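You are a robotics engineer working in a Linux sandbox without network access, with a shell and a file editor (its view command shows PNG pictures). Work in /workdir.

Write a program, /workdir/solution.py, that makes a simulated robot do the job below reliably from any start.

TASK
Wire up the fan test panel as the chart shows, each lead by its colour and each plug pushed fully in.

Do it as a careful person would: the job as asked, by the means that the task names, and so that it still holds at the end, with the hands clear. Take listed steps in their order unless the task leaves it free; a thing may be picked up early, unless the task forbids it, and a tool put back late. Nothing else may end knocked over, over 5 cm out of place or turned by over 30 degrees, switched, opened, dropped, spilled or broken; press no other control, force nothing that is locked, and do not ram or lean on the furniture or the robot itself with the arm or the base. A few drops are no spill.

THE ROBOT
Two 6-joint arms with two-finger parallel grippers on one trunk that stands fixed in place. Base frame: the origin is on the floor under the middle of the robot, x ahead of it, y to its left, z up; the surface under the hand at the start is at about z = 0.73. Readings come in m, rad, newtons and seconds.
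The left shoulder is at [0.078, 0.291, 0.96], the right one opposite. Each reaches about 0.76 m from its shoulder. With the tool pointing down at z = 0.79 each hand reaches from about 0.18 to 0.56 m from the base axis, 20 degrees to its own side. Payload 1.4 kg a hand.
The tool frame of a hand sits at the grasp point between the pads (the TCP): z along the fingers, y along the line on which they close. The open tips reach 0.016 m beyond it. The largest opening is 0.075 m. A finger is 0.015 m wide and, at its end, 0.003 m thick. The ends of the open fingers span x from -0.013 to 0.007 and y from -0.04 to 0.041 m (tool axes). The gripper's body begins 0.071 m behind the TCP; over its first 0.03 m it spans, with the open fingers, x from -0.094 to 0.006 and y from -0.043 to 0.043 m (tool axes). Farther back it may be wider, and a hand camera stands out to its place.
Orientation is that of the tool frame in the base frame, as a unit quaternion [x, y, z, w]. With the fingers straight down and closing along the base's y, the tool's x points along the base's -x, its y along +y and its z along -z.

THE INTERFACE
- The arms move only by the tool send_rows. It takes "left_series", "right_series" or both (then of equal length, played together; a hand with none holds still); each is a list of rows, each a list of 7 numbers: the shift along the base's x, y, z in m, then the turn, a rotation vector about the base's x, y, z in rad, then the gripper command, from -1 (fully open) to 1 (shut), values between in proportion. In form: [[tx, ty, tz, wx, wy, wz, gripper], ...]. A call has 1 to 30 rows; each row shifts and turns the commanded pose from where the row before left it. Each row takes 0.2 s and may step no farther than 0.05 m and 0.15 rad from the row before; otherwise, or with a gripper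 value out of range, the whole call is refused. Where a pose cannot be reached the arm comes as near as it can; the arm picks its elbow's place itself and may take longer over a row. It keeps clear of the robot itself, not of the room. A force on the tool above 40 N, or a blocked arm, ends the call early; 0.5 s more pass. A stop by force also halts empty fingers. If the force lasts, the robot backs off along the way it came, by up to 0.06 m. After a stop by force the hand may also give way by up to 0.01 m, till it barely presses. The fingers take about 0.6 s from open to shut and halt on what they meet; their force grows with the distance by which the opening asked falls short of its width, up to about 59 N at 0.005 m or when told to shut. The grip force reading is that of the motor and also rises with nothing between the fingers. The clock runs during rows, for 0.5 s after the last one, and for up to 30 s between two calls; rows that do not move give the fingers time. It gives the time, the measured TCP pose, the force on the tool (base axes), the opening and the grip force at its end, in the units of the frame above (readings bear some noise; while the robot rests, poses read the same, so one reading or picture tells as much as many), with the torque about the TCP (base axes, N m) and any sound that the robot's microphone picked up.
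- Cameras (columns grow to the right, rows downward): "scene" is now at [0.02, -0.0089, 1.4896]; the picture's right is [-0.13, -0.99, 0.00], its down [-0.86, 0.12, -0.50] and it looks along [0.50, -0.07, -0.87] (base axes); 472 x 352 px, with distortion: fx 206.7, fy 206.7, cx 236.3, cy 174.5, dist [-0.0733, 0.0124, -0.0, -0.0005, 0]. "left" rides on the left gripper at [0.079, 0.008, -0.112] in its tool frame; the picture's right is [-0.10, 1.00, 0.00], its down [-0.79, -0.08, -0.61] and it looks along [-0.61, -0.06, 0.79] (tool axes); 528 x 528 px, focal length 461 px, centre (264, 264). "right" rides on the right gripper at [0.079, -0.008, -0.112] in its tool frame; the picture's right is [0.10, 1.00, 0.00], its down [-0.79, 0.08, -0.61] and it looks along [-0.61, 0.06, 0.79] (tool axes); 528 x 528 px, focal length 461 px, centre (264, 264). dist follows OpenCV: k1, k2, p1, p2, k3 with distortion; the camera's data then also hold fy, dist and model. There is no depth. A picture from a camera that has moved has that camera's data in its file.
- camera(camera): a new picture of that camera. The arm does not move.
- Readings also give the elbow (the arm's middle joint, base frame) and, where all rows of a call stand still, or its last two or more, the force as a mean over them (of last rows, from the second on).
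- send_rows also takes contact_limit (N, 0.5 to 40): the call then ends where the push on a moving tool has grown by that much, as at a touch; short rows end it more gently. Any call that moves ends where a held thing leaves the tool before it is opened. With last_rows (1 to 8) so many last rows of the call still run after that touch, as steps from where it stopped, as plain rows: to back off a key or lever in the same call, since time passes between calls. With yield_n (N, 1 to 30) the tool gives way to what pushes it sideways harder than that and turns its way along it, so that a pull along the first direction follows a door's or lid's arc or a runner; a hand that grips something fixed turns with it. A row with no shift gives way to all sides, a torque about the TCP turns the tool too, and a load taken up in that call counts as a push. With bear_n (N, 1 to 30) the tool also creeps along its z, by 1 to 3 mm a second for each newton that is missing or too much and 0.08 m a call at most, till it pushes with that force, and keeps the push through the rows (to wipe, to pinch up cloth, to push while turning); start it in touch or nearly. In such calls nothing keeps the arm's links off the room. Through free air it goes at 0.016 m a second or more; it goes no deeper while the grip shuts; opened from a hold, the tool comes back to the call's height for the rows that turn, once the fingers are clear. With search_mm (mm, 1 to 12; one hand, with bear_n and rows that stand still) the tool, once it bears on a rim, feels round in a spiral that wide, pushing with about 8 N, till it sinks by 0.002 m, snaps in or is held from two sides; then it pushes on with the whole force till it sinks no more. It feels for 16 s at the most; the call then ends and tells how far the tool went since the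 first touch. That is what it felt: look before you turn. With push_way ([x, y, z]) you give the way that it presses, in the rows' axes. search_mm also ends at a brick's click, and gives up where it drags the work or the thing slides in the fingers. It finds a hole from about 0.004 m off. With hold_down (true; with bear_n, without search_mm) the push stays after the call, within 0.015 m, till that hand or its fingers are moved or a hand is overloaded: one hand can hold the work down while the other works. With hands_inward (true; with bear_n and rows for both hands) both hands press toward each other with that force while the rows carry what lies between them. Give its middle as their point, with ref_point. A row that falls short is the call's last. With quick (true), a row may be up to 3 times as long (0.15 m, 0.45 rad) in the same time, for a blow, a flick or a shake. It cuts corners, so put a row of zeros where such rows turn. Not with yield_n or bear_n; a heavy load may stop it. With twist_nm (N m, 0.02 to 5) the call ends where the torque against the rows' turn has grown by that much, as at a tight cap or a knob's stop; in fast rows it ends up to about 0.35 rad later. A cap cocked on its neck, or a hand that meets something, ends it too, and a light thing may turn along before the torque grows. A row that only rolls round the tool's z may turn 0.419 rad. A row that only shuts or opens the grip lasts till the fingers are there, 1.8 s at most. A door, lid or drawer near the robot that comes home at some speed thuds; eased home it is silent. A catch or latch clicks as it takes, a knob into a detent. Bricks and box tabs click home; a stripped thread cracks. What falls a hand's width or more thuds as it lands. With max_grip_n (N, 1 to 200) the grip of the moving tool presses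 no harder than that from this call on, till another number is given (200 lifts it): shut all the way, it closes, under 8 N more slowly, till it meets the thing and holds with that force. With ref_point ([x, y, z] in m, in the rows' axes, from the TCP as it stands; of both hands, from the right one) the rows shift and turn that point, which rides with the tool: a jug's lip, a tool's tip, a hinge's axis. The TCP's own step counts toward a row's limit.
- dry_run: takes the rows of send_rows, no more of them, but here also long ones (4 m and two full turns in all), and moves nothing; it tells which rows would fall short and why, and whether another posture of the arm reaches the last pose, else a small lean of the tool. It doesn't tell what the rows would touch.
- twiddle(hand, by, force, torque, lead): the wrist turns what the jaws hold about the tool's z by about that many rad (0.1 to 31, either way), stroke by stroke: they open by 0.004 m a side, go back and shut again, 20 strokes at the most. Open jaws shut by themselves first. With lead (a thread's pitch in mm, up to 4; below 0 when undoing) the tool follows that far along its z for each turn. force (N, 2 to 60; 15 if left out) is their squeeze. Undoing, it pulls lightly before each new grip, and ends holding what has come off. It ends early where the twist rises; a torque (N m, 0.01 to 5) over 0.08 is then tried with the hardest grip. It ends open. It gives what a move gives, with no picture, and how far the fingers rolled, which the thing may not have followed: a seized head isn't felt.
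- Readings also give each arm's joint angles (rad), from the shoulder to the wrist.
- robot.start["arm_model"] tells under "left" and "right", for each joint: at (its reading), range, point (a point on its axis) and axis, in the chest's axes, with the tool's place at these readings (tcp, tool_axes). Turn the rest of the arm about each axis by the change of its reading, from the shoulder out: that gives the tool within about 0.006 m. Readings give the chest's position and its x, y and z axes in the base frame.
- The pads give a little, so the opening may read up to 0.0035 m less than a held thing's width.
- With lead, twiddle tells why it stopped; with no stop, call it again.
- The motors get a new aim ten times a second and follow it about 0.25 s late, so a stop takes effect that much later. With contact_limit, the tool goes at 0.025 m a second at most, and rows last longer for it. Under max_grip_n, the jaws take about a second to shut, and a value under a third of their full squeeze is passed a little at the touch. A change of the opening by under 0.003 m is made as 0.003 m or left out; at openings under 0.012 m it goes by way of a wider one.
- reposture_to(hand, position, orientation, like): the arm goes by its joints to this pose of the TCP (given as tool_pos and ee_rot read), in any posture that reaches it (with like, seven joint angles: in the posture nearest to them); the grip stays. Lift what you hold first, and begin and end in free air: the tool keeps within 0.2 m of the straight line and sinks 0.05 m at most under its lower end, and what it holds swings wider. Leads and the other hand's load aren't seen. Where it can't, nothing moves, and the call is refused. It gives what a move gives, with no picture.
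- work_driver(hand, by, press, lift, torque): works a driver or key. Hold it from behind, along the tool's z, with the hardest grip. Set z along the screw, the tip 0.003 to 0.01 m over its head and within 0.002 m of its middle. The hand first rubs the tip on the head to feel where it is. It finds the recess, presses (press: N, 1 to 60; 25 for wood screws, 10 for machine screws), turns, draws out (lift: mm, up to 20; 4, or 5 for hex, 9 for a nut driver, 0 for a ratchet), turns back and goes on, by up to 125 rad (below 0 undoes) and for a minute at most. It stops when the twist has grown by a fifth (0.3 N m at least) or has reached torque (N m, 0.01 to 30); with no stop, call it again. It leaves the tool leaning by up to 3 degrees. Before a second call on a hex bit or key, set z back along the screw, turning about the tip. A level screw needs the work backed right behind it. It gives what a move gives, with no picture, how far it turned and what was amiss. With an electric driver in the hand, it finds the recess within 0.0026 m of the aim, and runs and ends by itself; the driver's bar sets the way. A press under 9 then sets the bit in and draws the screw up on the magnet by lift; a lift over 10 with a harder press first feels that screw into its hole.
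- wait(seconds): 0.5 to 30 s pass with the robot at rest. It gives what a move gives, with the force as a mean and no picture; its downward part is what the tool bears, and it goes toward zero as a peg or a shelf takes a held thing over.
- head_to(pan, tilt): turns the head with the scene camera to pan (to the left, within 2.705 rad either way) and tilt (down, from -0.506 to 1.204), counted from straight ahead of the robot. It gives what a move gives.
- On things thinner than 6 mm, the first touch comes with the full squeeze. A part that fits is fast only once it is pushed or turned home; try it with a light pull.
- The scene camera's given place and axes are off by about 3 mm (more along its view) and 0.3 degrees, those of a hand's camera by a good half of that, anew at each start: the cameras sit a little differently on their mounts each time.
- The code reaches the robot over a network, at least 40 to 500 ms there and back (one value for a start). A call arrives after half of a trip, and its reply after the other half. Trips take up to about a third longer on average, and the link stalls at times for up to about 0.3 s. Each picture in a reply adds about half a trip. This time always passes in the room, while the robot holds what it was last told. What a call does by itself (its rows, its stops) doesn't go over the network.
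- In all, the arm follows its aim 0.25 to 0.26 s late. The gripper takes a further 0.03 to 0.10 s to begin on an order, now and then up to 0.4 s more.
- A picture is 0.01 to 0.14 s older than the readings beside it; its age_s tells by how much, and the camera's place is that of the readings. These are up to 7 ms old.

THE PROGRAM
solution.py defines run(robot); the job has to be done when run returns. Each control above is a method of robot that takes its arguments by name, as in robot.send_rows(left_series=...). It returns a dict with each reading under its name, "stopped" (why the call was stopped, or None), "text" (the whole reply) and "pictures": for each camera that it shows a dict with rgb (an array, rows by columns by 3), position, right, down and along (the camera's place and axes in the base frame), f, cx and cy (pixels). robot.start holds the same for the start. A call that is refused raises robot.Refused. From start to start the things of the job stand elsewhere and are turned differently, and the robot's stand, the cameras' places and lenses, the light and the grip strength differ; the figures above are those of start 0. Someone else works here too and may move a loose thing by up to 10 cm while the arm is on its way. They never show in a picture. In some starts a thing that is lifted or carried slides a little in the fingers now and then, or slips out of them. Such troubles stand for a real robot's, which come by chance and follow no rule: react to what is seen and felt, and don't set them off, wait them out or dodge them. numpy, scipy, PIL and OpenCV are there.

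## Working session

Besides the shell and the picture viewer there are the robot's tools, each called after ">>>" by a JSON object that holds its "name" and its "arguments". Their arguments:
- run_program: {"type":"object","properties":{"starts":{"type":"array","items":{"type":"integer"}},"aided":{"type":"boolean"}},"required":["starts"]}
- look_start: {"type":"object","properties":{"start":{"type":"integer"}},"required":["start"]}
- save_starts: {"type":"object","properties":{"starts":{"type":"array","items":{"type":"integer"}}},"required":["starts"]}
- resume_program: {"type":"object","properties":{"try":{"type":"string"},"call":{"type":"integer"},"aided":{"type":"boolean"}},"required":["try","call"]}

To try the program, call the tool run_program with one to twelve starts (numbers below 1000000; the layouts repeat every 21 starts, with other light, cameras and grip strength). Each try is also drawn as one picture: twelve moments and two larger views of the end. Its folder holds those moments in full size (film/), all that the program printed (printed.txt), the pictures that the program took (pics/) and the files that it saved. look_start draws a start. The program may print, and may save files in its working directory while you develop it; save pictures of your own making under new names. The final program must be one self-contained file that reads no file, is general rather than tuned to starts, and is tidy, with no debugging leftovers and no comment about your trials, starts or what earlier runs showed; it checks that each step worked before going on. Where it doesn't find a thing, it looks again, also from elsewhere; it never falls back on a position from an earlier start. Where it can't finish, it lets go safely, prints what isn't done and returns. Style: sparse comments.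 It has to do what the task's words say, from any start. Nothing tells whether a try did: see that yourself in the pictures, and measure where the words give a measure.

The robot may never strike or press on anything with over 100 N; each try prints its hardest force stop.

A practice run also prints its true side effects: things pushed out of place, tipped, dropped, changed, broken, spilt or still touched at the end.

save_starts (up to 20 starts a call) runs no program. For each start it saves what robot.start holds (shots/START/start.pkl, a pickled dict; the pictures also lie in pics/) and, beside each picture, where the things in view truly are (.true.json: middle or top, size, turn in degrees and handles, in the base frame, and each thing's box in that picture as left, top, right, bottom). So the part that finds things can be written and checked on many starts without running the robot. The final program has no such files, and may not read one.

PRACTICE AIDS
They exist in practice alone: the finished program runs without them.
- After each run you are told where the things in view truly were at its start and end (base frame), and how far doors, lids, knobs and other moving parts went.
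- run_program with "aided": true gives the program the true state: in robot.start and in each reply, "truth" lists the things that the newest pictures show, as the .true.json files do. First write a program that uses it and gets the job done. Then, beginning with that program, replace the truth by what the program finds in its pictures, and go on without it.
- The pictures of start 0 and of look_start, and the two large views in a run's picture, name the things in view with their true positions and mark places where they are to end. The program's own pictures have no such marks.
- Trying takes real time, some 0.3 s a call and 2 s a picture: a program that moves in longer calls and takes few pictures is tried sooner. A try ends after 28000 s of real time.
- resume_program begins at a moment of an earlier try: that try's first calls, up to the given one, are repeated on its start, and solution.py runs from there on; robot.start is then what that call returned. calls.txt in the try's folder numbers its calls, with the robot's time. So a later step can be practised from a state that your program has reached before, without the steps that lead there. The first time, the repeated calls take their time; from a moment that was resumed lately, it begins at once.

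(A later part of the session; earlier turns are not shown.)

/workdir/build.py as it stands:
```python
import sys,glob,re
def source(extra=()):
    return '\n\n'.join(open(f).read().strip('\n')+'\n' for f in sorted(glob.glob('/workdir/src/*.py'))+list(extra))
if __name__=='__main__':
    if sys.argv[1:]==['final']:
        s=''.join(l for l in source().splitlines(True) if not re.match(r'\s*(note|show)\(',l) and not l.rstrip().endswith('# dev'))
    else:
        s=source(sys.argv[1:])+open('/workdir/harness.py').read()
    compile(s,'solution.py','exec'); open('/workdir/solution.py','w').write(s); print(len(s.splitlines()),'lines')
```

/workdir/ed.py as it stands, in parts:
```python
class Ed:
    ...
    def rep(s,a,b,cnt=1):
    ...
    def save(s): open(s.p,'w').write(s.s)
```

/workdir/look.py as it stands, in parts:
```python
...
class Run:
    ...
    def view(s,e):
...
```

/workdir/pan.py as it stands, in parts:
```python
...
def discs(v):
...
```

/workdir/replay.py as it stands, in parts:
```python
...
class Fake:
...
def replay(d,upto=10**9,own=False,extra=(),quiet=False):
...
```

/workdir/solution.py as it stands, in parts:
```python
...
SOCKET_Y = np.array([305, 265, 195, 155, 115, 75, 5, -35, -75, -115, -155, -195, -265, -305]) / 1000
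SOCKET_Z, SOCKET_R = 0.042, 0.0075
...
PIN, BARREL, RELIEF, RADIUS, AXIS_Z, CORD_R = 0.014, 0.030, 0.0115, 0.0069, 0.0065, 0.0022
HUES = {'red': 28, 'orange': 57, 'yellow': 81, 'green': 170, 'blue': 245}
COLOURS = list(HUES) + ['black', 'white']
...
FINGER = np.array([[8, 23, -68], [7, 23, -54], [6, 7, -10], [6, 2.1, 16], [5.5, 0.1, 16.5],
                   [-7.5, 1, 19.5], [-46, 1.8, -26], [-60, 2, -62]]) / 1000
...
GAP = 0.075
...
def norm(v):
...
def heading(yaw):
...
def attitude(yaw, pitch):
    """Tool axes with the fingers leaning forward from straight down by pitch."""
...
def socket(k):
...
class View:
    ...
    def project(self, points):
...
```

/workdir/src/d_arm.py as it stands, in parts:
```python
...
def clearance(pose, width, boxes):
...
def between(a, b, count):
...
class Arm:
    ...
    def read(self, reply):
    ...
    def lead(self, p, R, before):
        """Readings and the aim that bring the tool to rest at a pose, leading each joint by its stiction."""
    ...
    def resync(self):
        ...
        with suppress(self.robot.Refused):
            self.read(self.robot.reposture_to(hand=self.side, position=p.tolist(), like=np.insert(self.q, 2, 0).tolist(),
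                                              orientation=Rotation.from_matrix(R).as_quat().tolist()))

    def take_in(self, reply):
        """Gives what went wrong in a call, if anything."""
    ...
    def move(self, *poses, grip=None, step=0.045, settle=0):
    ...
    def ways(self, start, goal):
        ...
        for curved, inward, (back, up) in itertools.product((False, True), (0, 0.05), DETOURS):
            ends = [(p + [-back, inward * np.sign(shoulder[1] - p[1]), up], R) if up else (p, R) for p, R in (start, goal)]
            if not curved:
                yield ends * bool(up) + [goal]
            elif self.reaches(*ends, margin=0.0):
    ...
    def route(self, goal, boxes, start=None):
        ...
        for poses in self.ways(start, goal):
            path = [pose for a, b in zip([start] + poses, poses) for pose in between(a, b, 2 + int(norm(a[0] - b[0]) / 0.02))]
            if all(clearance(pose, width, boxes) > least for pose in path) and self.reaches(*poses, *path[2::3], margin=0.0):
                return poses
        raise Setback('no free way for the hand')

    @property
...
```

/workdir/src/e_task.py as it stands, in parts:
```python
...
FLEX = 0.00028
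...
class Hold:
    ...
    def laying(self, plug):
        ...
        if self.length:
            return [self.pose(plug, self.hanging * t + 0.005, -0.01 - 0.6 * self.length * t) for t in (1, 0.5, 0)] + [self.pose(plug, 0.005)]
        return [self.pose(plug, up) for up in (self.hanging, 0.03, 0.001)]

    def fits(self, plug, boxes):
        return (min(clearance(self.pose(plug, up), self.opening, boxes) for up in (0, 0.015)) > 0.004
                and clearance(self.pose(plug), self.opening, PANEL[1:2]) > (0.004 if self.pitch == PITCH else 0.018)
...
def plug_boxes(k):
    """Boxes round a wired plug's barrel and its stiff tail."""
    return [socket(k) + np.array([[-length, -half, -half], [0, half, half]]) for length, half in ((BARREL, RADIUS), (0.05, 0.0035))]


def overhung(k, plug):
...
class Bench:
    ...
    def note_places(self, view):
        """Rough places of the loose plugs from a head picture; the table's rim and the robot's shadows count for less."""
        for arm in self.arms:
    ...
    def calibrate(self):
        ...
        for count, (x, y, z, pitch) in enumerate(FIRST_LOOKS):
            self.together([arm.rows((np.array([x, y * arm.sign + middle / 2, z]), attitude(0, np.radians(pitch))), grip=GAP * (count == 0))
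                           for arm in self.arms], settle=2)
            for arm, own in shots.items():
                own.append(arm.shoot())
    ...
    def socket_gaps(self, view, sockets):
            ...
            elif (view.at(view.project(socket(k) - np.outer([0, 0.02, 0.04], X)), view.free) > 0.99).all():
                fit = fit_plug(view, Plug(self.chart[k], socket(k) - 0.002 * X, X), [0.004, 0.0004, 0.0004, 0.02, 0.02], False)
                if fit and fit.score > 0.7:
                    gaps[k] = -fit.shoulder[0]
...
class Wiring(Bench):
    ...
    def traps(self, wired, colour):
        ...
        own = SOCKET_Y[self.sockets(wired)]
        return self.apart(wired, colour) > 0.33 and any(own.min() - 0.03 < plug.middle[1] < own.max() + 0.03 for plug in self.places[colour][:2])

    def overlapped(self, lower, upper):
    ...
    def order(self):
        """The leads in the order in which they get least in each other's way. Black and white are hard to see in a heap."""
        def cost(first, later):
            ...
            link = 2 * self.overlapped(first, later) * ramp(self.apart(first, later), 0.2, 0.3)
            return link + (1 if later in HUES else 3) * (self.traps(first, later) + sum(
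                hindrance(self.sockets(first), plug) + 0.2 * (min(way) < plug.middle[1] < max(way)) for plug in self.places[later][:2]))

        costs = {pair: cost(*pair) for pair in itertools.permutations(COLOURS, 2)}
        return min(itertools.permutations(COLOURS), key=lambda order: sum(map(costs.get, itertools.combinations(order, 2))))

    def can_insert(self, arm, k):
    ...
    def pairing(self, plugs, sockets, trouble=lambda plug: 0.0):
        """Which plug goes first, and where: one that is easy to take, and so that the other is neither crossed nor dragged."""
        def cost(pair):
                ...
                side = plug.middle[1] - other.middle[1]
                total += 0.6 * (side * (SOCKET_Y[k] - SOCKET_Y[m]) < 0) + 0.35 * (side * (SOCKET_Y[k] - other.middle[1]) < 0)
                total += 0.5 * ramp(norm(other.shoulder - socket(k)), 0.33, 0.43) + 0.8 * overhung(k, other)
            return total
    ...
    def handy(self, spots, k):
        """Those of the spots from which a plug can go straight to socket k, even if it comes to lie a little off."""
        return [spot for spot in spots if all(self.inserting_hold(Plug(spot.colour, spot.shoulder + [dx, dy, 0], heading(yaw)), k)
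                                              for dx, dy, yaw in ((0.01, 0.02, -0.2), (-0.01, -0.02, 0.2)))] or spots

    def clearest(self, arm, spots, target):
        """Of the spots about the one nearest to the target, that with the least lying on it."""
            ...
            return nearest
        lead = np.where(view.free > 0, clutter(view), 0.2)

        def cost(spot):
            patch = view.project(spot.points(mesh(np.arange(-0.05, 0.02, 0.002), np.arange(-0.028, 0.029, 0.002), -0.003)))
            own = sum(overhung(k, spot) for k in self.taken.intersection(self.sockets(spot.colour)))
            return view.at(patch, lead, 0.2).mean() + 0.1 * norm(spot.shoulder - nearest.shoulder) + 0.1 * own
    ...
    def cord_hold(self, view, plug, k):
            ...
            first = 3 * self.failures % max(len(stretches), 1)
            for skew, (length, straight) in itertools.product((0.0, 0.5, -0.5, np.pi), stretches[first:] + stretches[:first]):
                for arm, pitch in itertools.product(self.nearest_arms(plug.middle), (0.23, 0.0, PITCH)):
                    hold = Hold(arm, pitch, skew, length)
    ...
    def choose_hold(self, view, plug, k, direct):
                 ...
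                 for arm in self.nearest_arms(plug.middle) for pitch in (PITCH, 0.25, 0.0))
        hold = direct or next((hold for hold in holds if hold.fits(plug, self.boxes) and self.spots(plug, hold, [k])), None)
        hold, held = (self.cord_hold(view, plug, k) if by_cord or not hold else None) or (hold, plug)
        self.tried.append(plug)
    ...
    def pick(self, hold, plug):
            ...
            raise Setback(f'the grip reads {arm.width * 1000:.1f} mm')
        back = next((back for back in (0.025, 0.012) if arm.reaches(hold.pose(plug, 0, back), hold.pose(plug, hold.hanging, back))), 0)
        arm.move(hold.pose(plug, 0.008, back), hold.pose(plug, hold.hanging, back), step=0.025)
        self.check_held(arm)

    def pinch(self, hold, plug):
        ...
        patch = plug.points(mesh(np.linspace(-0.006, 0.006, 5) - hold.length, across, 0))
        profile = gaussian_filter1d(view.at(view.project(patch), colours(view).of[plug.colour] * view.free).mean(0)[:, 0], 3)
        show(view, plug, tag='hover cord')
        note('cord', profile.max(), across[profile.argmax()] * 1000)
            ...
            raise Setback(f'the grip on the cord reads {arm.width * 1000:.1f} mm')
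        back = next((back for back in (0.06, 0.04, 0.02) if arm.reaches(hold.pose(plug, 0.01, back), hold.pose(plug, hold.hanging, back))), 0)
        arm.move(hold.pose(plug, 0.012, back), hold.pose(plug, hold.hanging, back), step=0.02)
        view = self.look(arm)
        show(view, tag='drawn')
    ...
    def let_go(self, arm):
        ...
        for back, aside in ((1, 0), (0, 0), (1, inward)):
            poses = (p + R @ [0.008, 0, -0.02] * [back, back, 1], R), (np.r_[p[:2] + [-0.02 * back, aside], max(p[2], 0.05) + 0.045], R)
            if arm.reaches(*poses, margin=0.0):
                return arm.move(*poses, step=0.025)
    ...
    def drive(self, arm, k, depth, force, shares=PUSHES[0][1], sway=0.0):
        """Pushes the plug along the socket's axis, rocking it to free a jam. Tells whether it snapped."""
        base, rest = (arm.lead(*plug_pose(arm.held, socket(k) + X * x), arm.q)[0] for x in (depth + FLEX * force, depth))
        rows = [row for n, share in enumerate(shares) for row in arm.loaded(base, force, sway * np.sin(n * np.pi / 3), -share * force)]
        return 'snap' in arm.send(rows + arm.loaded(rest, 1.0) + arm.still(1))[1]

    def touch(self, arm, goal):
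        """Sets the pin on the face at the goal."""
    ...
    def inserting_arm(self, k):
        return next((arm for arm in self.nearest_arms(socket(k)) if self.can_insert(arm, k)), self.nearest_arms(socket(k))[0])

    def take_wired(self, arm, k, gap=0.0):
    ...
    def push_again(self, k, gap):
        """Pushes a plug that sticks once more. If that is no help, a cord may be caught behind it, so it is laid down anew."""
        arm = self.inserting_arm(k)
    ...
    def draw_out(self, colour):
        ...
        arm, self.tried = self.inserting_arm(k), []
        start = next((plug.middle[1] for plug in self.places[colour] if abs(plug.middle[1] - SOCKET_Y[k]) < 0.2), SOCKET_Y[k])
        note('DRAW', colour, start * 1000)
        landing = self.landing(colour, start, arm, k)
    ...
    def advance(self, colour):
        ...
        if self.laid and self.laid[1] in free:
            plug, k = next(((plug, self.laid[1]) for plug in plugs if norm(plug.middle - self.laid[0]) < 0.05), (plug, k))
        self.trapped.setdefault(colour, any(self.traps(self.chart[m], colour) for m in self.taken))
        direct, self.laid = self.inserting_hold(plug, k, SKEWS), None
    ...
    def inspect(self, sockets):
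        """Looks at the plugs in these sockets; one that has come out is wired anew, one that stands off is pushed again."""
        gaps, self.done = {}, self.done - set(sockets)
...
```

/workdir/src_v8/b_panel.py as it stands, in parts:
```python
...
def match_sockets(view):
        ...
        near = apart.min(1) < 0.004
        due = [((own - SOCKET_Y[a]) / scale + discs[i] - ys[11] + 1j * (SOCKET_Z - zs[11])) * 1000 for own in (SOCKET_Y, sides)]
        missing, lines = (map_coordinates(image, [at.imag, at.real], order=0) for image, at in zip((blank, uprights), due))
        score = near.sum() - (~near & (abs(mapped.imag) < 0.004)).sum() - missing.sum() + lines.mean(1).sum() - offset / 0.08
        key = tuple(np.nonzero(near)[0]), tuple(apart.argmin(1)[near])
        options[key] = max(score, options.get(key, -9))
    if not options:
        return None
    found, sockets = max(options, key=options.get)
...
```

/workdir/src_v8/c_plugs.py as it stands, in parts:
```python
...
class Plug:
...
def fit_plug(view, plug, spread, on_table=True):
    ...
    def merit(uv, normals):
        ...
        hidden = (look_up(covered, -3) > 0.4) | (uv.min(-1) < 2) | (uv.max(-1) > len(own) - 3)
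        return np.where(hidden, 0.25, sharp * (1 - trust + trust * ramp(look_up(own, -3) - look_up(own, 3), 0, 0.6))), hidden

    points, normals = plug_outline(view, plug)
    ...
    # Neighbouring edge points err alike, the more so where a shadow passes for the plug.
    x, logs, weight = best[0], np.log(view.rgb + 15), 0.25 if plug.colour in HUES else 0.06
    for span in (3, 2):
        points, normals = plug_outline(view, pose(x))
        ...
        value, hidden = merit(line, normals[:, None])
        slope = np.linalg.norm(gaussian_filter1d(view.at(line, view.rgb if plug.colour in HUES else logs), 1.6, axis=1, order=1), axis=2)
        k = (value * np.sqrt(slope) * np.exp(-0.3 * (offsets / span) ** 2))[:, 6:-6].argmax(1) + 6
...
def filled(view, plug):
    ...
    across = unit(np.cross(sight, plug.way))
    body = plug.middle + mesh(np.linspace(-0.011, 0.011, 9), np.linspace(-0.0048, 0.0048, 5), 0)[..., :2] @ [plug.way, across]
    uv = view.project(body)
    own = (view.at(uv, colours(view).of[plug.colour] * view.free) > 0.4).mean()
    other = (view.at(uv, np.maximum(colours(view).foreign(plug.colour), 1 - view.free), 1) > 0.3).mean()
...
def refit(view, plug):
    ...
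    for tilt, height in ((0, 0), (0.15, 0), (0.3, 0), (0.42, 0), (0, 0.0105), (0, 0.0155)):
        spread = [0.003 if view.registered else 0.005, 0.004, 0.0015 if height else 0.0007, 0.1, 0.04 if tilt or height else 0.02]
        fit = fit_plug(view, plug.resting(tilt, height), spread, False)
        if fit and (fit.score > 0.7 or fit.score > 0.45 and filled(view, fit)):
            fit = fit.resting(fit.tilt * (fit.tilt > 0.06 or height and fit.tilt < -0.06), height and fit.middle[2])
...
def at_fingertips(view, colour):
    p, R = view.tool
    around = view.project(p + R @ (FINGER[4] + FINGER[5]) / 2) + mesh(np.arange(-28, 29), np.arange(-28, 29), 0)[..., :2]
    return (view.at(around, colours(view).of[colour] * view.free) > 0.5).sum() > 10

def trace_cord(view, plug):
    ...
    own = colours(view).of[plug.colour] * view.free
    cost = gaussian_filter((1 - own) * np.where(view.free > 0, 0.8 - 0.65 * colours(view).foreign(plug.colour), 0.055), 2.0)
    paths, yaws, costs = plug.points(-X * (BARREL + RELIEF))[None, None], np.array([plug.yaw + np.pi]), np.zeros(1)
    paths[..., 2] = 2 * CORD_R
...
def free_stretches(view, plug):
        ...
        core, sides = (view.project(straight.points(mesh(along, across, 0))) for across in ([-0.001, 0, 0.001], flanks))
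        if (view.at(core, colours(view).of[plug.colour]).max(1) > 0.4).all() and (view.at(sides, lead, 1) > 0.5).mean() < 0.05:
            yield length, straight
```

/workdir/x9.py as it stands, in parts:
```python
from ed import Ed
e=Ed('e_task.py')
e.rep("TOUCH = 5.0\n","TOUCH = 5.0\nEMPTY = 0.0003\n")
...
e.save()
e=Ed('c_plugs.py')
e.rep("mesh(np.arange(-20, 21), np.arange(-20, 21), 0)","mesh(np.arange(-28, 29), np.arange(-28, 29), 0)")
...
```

```bash
cd /workdir && cat replay.py | head -60; cp solution.py /tmp/before.py; python3 - <<'E'
from ed import Ed
e=Ed('b_panel.py')
e.rep('''        due = [((own - SOCKET_Y[a]) / scale + discs[i] - ys[11] + 1j * (SOCKET_Z - zs[11])) * 1000 for own in (SOCKET_Y, sides)]
        missing, lines = (map_coordinates(image, [at.imag, at.real], order=0) for image, at in zip((blank, uprights), due))
        score = near.sum() - (~near & (abs(mapped.imag) < 0.004)).sum() - missing.sum() + lines.mean(1).sum() - offset / 0.08
''','''        due = [((own - SOCKET_Y[a]) / scale + discs[i] - ys[11] + 1j * (SOCKET_Z - zs[11])) * 1000
               for own in (SOCKET_Y, sides)]
        missing, lines = (map_coordinates(image, [at.imag, at.real], order=0)
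                          for image, at in zip((blank, uprights), due))
        stray = ~near & (abs(mapped.imag) < 0.004)
        score = near.sum() - stray.sum() - missing.sum() + lines.mean(1).sum() - offset / 0.08
''')
e.save()
e=Ed('c_plugs.py')
e.rep('''        return np.where(hidden, 0.25, sharp * (1 - trust + trust * ramp(look_up(own, -3) - look_up(own, 3), 0, 0.6))), hidden
''','''        coloured = ramp(look_up(own, -3) - look_up(own, 3), 0, 0.6)
        return np.where(hidden, 0.25, sharp * (1 - trust + trust * coloured)), hidden
''')
e.rep('''    x, logs, weight = best[0], np.log(view.rgb + 15), 0.25 if plug.colour in HUES else 0.06
''','''    image, weight = (view.rgb, 0.25) if plug.colour in HUES else (np.log(view.rgb + 15), 0.06)
    x = best[0]
''')
e.rep('''gaussian_filter1d(view.at(line, view.rgb if plug.colour in HUES else logs), 1.6, axis=1, order=1), axis=2)''','''gaussian_filter1d(view.at(line, image), 1.6, axis=1, order=1), axis=2)''')
e.rep('''    body = plug.middle + mesh(np.linspace(-0.011, 0.011, 9), np.linspace(-0.0048, 0.0048, 5), 0)[..., :2] @ [plug.way, across]
    uv = view.project(body)
''','''    body = mesh(np.linspace(-0.011, 0.011, 9), np.linspace(-0.0048, 0.0048, 5), 0)[..., :2]
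    uv = view.project(plug.middle + body @ [plug.way, across])
''')
e.rep('''        spread = [0.003 if view.registered else 0.005, 0.004, 0.0015 if height else 0.0007, 0.1, 0.04 if tilt or height else 0.02]
''','''        spread = [0.003 if view.registered else 0.005, 0.004, 0.0015 if height else 0.0007,
                  0.1, 0.04 if tilt or height else 0.02]
''')
e.rep('''    around = view.project(p + R @ (FINGER[4] + FINGER[5]) / 2) + mesh(np.arange(-28, 29), np.arange(-28, 29), 0)[..., :2]
''','''    tips = view.project(p + R @ (FINGER[4] + FINGER[5]) / 2)
    around = tips + mesh(np.arange(-28, 29), np.arange(-28, 29), 0)[..., :2]
''')
e.rep('''    cost = gaussian_filter((1 - own) * np.where(view.free > 0, 0.8 - 0.65 * colours(view).foreign(plug.colour), 0.055), 2.0)
''','''    astray = np.where(view.free > 0, 0.8 - 0.65 * colours(view).foreign(plug.colour), 0.055)
    cost = gaussian_filter((1 - own) * astray, 2.0)
''')
e.rep('''        if (view.at(core, colours(view).of[plug.colour]).max(1) > 0.4).all() and (view.at(sides, lead, 1) > 0.5).mean() < 0.05:
''','''        whole = (view.at(core, colours(view).of[plug.colour]).max(1) > 0.4).all()
        if whole and (view.at(sides, lead, 1) > 0.5).mean() < 0.05:
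''')
e.save()
e=Ed('d_arm.py')
e.rep('''            self.read(self.robot.reposture_to(hand=self.side, position=p.tolist(), like=np.insert(self.q, 2, 0).tolist(),
                                              orientation=Rotation.from_matrix(R).as_quat().tolist()))
''','''            self.read(self.robot.reposture_to(hand=self.side, position=p.tolist(),
                                              orientation=Rotation.from_matrix(R).as_quat().tolist(),
                                              like=np.insert(self.q, 2, 0).tolist()))
''')
e.rep('''            ends = [(p + [-back, inward * np.sign(shoulder[1] - p[1]), up], R) if up else (p, R) for p, R in (start, goal)]
''','''            ends = [(p + [-back, inward * np.sign(shoulder[1] - p[1]), up], R) if up else (p, R)
                    for p, R in (start, goal)]
''')
e.rep('''            path = [pose for a, b in zip([start] + poses, poses) for pose in between(a, b, 2 + int(norm(a[0] - b[0]) / 0.02))]
            if all(clearance(pose, width, boxes) > least for pose in path) and self.reaches(*poses, *path[2::3], margin=0.0):
''','''            path = [pose for a, b in zip([start] + poses, poses)
                    for pose in between(a, b, 2 + int(norm(a[0] - b[0]) / 0.02))]
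            clear = all(clearance(pose, width, boxes) > least for pose in path)
            if clear and self.reaches(*poses, *path[2::3], margin=0.0):
''')
e.save()
e=Ed('e_task.py')
e.rep('''            return [self.pose(plug, self.hanging * t + 0.005, -0.01 - 0.6 * self.length * t) for t in (1, 0.5, 0)] + [self.pose(plug, 0.005)]
''','''            down = [self.pose(plug, self.hanging * t + 0.005, -0.01 - 0.6 * self.length * t) for t in (1, 0.5, 0)]
            return down + [self.pose(plug, 0.005)]
''')
e.rep('''    def fits(self, plug, boxes):
''','''    def lifting(self, plug, low, backs):
        """Poses that draw the plug back, by the first of these lengths that is within reach, and raise it."""
        ways = [[self.pose(plug, up, back) for up in (low, self.hanging)] for back in (*backs, 0)]
        return next((way for way in ways if self.arm.reaches(*way)), ways[-1])

    def fits(self, plug, boxes):
''')
e.rep('''        back = next((back for back in (0.025, 0.012) if arm.reaches(hold.pose(plug, 0, back), hold.pose(plug, hold.hanging, back))), 0)
        arm.move(hold.pose(plug, 0.008, back), hold.pose(plug, hold.hanging, back), step=0.025)
''','''        arm.move(*hold.lifting(plug, 0.008, (0.025, 0.012)), step=0.025)
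''')
e.rep('''        back = next((back for back in (0.06, 0.04, 0.02) if arm.reaches(hold.pose(plug, 0.01, back), hold.pose(plug, hold.hanging, back))), 0)
        arm.move(hold.pose(plug, 0.012, back), hold.pose(plug, hold.hanging, back), step=0.02)
''','''        arm.move(*hold.lifting(plug, 0.012, (0.06, 0.04, 0.02)), step=0.02)
''')
e.rep('''    return [socket(k) + np.array([[-length, -half, -half], [0, half, half]]) for length, half in ((BARREL, RADIUS), (0.05, 0.0035))]
''','''    return [socket(k) + np.array([[-length, -half, -half], [0, half, half]])
            for length, half in ((BARREL, RADIUS), (0.05, 0.0035))]
''')
e.rep('''"""Rough places of the loose plugs from a head picture; the table's rim and the robot's shadows count for less."""''','''"""Rough places of the loose plugs from a head picture; those far out or near the robot count for less."""''')
e.rep('''            self.together([arm.rows((np.array([x, y * arm.sign + middle / 2, z]), attitude(0, np.radians(pitch))), grip=GAP * (count == 0))
                           for arm in self.arms], settle=2)
''','''            R = attitude(0, np.radians(pitch))
            self.together([arm.rows((np.array([x, y * arm.sign + middle / 2, z]), R), grip=GAP * (count == 0))
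                           for arm in self.arms], settle=2)
''')
e.rep('''                fit = fit_plug(view, Plug(self.chart[k], socket(k) - 0.002 * X, X), [0.004, 0.0004, 0.0004, 0.02, 0.02], False)
''','''                guess = Plug(self.chart[k], socket(k) - 0.002 * X, X)
                fit = fit_plug(view, guess, [0.004, 0.0004, 0.0004, 0.02, 0.02], False)
''')
e.rep('''        return self.apart(wired, colour) > 0.33 and any(own.min() - 0.03 < plug.middle[1] < own.max() + 0.03 for plug in self.places[colour][:2])
''','''        under = any(own.min() - 0.03 < plug.middle[1] < own.max() + 0.03 for plug in self.places[colour][:2])
        return under and self.apart(wired, colour) > 0.33
''')
e.rep('''"""The leads in the order in which they get least in each other's way. Black and white are hard to see in a heap."""''','''"""The leads in the order in which they get least in each other's way."""''')
e.rep('''            return link + (1 if later in HUES else 3) * (self.traps(first, later) + sum(
                hindrance(self.sockets(first), plug) + 0.2 * (min(way) < plug.middle[1] < max(way)) for plug in self.places[later][:2]))

        costs = {pair: cost(*pair) for pair in itertools.permutations(COLOURS, 2)}
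        return min(itertools.permutations(COLOURS), key=lambda order: sum(map(costs.get, itertools.combinations(order, 2))))
''','''            buried = sum(hindrance(self.sockets(first), plug) + 0.2 * (min(way) < plug.middle[1] < max(way))
                         for plug in self.places[later][:2])
            # Black and white are hard to see in a heap.
            return link + (1 if later in HUES else 3) * (self.traps(first, later) + buried)

        costs = {pair: cost(*pair) for pair in itertools.permutations(COLOURS, 2)}
        return min(itertools.permutations(COLOURS),
                   key=lambda order: sum(map(costs.get, itertools.combinations(order, 2))))
''')
e.rep('''"""Which plug goes first, and where: one that is easy to take, and so that the other is neither crossed nor dragged."""''','''"""Which plug goes first, and where: one that is easy to take, and neither crosses nor drags the other."""''')
e.rep('''                total += 0.6 * (side * (SOCKET_Y[k] - SOCKET_Y[m]) < 0) + 0.35 * (side * (SOCKET_Y[k] - other.middle[1]) < 0)
''','''                crossed, passed = (side * (SOCKET_Y[k] - y) < 0 for y in (SOCKET_Y[m], other.middle[1]))
                total += 0.6 * crossed + 0.35 * passed
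''')
e.rep('''        return [spot for spot in spots if all(self.inserting_hold(Plug(spot.colour, spot.shoulder + [dx, dy, 0], heading(yaw)), k)
                                              for dx, dy, yaw in ((0.01, 0.02, -0.2), (-0.01, -0.02, 0.2)))] or spots
''','''        return [spot for spot in spots
                if all(self.inserting_hold(Plug(spot.colour, spot.shoulder + [dx, dy, 0], heading(yaw)), k)
                       for dx, dy, yaw in ((0.01, 0.02, -0.2), (-0.01, -0.02, 0.2)))] or spots
''')
e.rep('''        def cost(spot):
            patch = view.project(spot.points(mesh(np.arange(-0.05, 0.02, 0.002), np.arange(-0.028, 0.029, 0.002), -0.003)))
''','''        room = mesh(np.arange(-0.05, 0.02, 0.002), np.arange(-0.028, 0.029, 0.002), -0.003)

        def cost(spot):
            patch = view.project(spot.points(room))
''')
e.rep('''view.free > 0, clutter(view), 0.2)

        room =''','''view.free > 0, clutter(view), 0.2)
        room =''')
e.rep('''            for skew, (length, straight) in itertools.product((0.0, 0.5, -0.5, np.pi), stretches[first:] + stretches[:first]):
''','''            stretches = stretches[first:] + stretches[:first]
            for skew, (length, straight) in itertools.product((0.0, 0.5, -0.5, np.pi), stretches):
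''')
e.rep('''        hold = direct or next((hold for hold in holds if hold.fits(plug, self.boxes) and self.spots(plug, hold, [k])), None)
''','''        usable = (hold for hold in holds if hold.fits(plug, self.boxes) and self.spots(plug, hold, [k]))
        hold = direct or next(usable, None)
''')
e.rep('''        profile = gaussian_filter1d(view.at(view.project(patch), colours(view).of[plug.colour] * view.free).mean(0)[:, 0], 3)
''','''        own = view.at(view.project(patch), colours(view).of[plug.colour] * view.free)
        profile = gaussian_filter1d(own.mean(0)[:, 0], 3)
''')
e.rep('''            poses = (p + R @ [0.008, 0, -0.02] * [back, back, 1], R), (np.r_[p[:2] + [-0.02 * back, aside], max(p[2], 0.05) + 0.045], R)
''','''            poses = [(p + R @ [0.008, 0, -0.02] * [back, back, 1], R),
                     (np.r_[p[:2] + [-0.02 * back, aside], max(p[2], 0.05) + 0.045], R)]
''')
e.rep('''        base, rest = (arm.lead(*plug_pose(arm.held, socket(k) + X * x), arm.q)[0] for x in (depth + FLEX * force, depth))
        rows = [row for n, share in enumerate(shares) for row in arm.loaded(base, force, sway * np.sin(n * np.pi / 3), -share * force)]
''','''        base, rest = (arm.lead(*plug_pose(arm.held, socket(k) + X * x), arm.q)[0]
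                      for x in (depth + FLEX * force, depth))
        rows = [row for n, share in enumerate(shares)
                for row in arm.loaded(base, force, sway * np.sin(n * np.pi / 3), -share * force)]
''')
e.rep('''        return next((arm for arm in self.nearest_arms(socket(k)) if self.can_insert(arm, k)), self.nearest_arms(socket(k))[0])
''','''        arms = self.nearest_arms(socket(k))
        return next((arm for arm in arms if self.can_insert(arm, k)), arms[0])
''')
e.rep('''"""Pushes a plug that sticks once more. If that is no help, a cord may be caught behind it, so it is laid down anew."""''','''"""Pushes a sticking plug once more. If that is no help, a cord may be behind it, so it is laid down anew."""''')
e.rep('''        start = next((plug.middle[1] for plug in self.places[colour] if abs(plug.middle[1] - SOCKET_Y[k]) < 0.2), SOCKET_Y[k])
''','''        near = (plug.middle[1] for plug in self.places[colour] if abs(plug.middle[1] - SOCKET_Y[k]) < 0.2)
        start = next(near, SOCKET_Y[k])
''')
e.rep('''            plug, k = next(((plug, self.laid[1]) for plug in plugs if norm(plug.middle - self.laid[0]) < 0.05), (plug, k))
''','''            laid = ((plug, self.laid[1]) for plug in plugs if norm(plug.middle - self.laid[0]) < 0.05)
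            plug, k = next(laid, (plug, k))
''')
e.rep('''"""Looks at the plugs in these sockets; one that has come out is wired anew, one that stands off is pushed again."""''','''"""Looks at these sockets; a plug that has come out is wired anew, one that stands off is pushed again."""''')
e.save()
E
python3 build.py final && python3 undefined.py; awk 'length>120{print FNR": "$0}' solution.py
```

```text
import pickle,glob,sys,os,build,numpy as np,cv2
np.set_printoptions(suppress=True,linewidth=200,precision=2)
class End(BaseException): pass
class Fake:
    class Refused(Exception): pass
    def __init__(s,d,upto=10**9):
        s.start,s.log=pickle.load(open(d+'/log.pkl','rb')); s.n=0; s.upto=upto
        files={c:[f for f in sorted(glob.glob(f'{d}/pics/*_{c}.png'),key=lambda f:int(os.path.basename(f).split('_')[0])) if not os.path.basename(f).startswith('000_')] for c in ('left','right','scene')}
        for name,k,r in s.log:
            if isinstance(r,dict):
                for c,p in r['pictures'].items(): p['file']=files[c].pop(0)
    def __getattr__(s,name):
        def call(**k):
            if s.n>=min(len(s.log),s.upto) or s.log[s.n][0]!=name: print('replay ends at',s.n,name); raise End
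            r=s.log[s.n][2]; s.n+=1
            if isinstance(r,str): raise s.Refused(r)
            return {**r,'pictures':{c:{**p,'rgb':cv2.imread(p['file'])[...,::-1].copy()} for c,p in r['pictures'].items()}}
        return call
def fmt(*a): return ' '.join(np.array2string(np.asarray(x),precision=2,suppress_small=True,max_line_width=200) if isinstance(x,np.ndarray) else '%.3f'%x if isinstance(x,float) else str(x) for x in a)
def load(src,robot,quiet=False,keep=False):
    G={'shown':[]}
    exec(compile(src,'sol','exec'),G)
    G['note']=(lambda *a:None) if quiet else lambda *a:print('#%d'%robot.n,fmt(*a))
    def show(view,*plugs,tag=''):
        if keep: G['shown'].append((robot.n,view,[p for p in plugs if p is not None],tag,(view.p,view.R)))
    G['show']=show
    return G
def render(G,item,crop=None,scale=2):
    n,v,plugs,tag,(v.p,v.R)=item
    hand=v.dist is None; H,W=v.grey.shape
    im=v.rgb[...,::-1].astype(np.uint8); im=cv2.resize(im[::-1,::-1] if hand else im,None,fx=scale,fy=scale,interpolation=cv2.INTER_CUBIC)
    px=lambda u:tuple(np.round((((np.array([W,H])-.5-u) if hand else u+.5)*scale-.5)).clip(-9999,9999).astype(int).tolist())
    for pl in plugs:
        pts,_=G['plug_outline'](v,pl)
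        for u in v.project(pl.points(pts)): cv2.circle(im,px(u),0 if scale<3 else 1,(255,0,255),-1)
        cv2.circle(im,px(v.project(pl.shoulder+pl.way*.014)),2,(255,255,0),-1)
    for k in range(14): cv2.drawMarker(im,px(v.project(G['socket'](k))),(0,255,0),0,5)
    if crop: im=im[crop[1]*scale:crop[3]*scale,crop[0]*scale:crop[2]*scale].copy()
    cv2.putText(im,f'#{n} {tag}'+('' if v.registered or not hand else ' UNREG'),(5,18),0,.6,(0,255,255),2)
    return im
def sheet(ims,cols,out='/workdir/v/a.png'):
    h,w=max(i.shape[0] for i in ims),max(i.shape[1] for i in ims)
    ims=[np.pad(i,((0,h-i.shape[0]),(0,w-i.shape[1]),(0,0))) for i in ims]
    while len(ims)%cols: ims.append(np.zeros_like(ims[0]))
    cv2.imwrite(out,np.vstack([np.hstack(ims[i:i+cols]) for i in range(0,len(ims),cols)]))
def replay(d,upto=10**9,own=False,extra=(),quiet=False):
    rb=Fake(d,upto)
    src=open(d+'/solution.py').read().split('import pickle as _pickle')[0] if own else build.source(extra)
    G=load(src,rb,quiet)
    try: G['run'](rb)
    except End: pass
    return G,rb
1977 lines
undefined set()
unknown attrs set()
unused {'run', '__init__'}
```

```bash
cd /workdir && cat > same.py <<'E'
import sys,replay,numpy as np,time
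class Cmp(replay.Fake):
    worst=0; bad=None
    def __getattr__(s,name):
        f=replay.Fake.__getattr__(s,name)
        def call(**k):
            if s.n<len(s.log) and s.log[s.n][0]==name:
                old=s.log[s.n][1]
                for a in k:
                    if isinstance(k[a],str): ok=k[a]==old.get(a)
                    else:
                        ok=a in old and np.shape(k[a])==np.shape(old[a])
                        if ok:
                            d=abs(np.array(k[a])-old[a]).max(); s.worst=max(s.worst,d); ok=d<1e-4
                    if not ok and s.bad is None: s.bad=s.n+1
            return f(**k)
        return call
rb=Cmp('runs/'+sys.argv[1]); G={}
exec(compile(open('solution.py').read(),'sol','exec'),G)
t=time.time()
try: G['run'](rb)
except replay.End: pass
print(sys.argv[1],'calls',rb.n,'of',len(rb.log),'worst',rb.worst,'first differing',rb.bad,round(time.time()-t),'s')
E
(timeout 560 python3 same.py 030_start85 & timeout 560 python3 same.py 030_start64; wait)
```

```text
All leads are wired.
030_start85 calls 589 of 590 worst 0 first differing None 130 s
All leads are wired.
030_start64 calls 618 of 619 worst 0 first differing None 196 s
```

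```bash
cd /workdir && python3 build.py
```

```text
2056 lines
```

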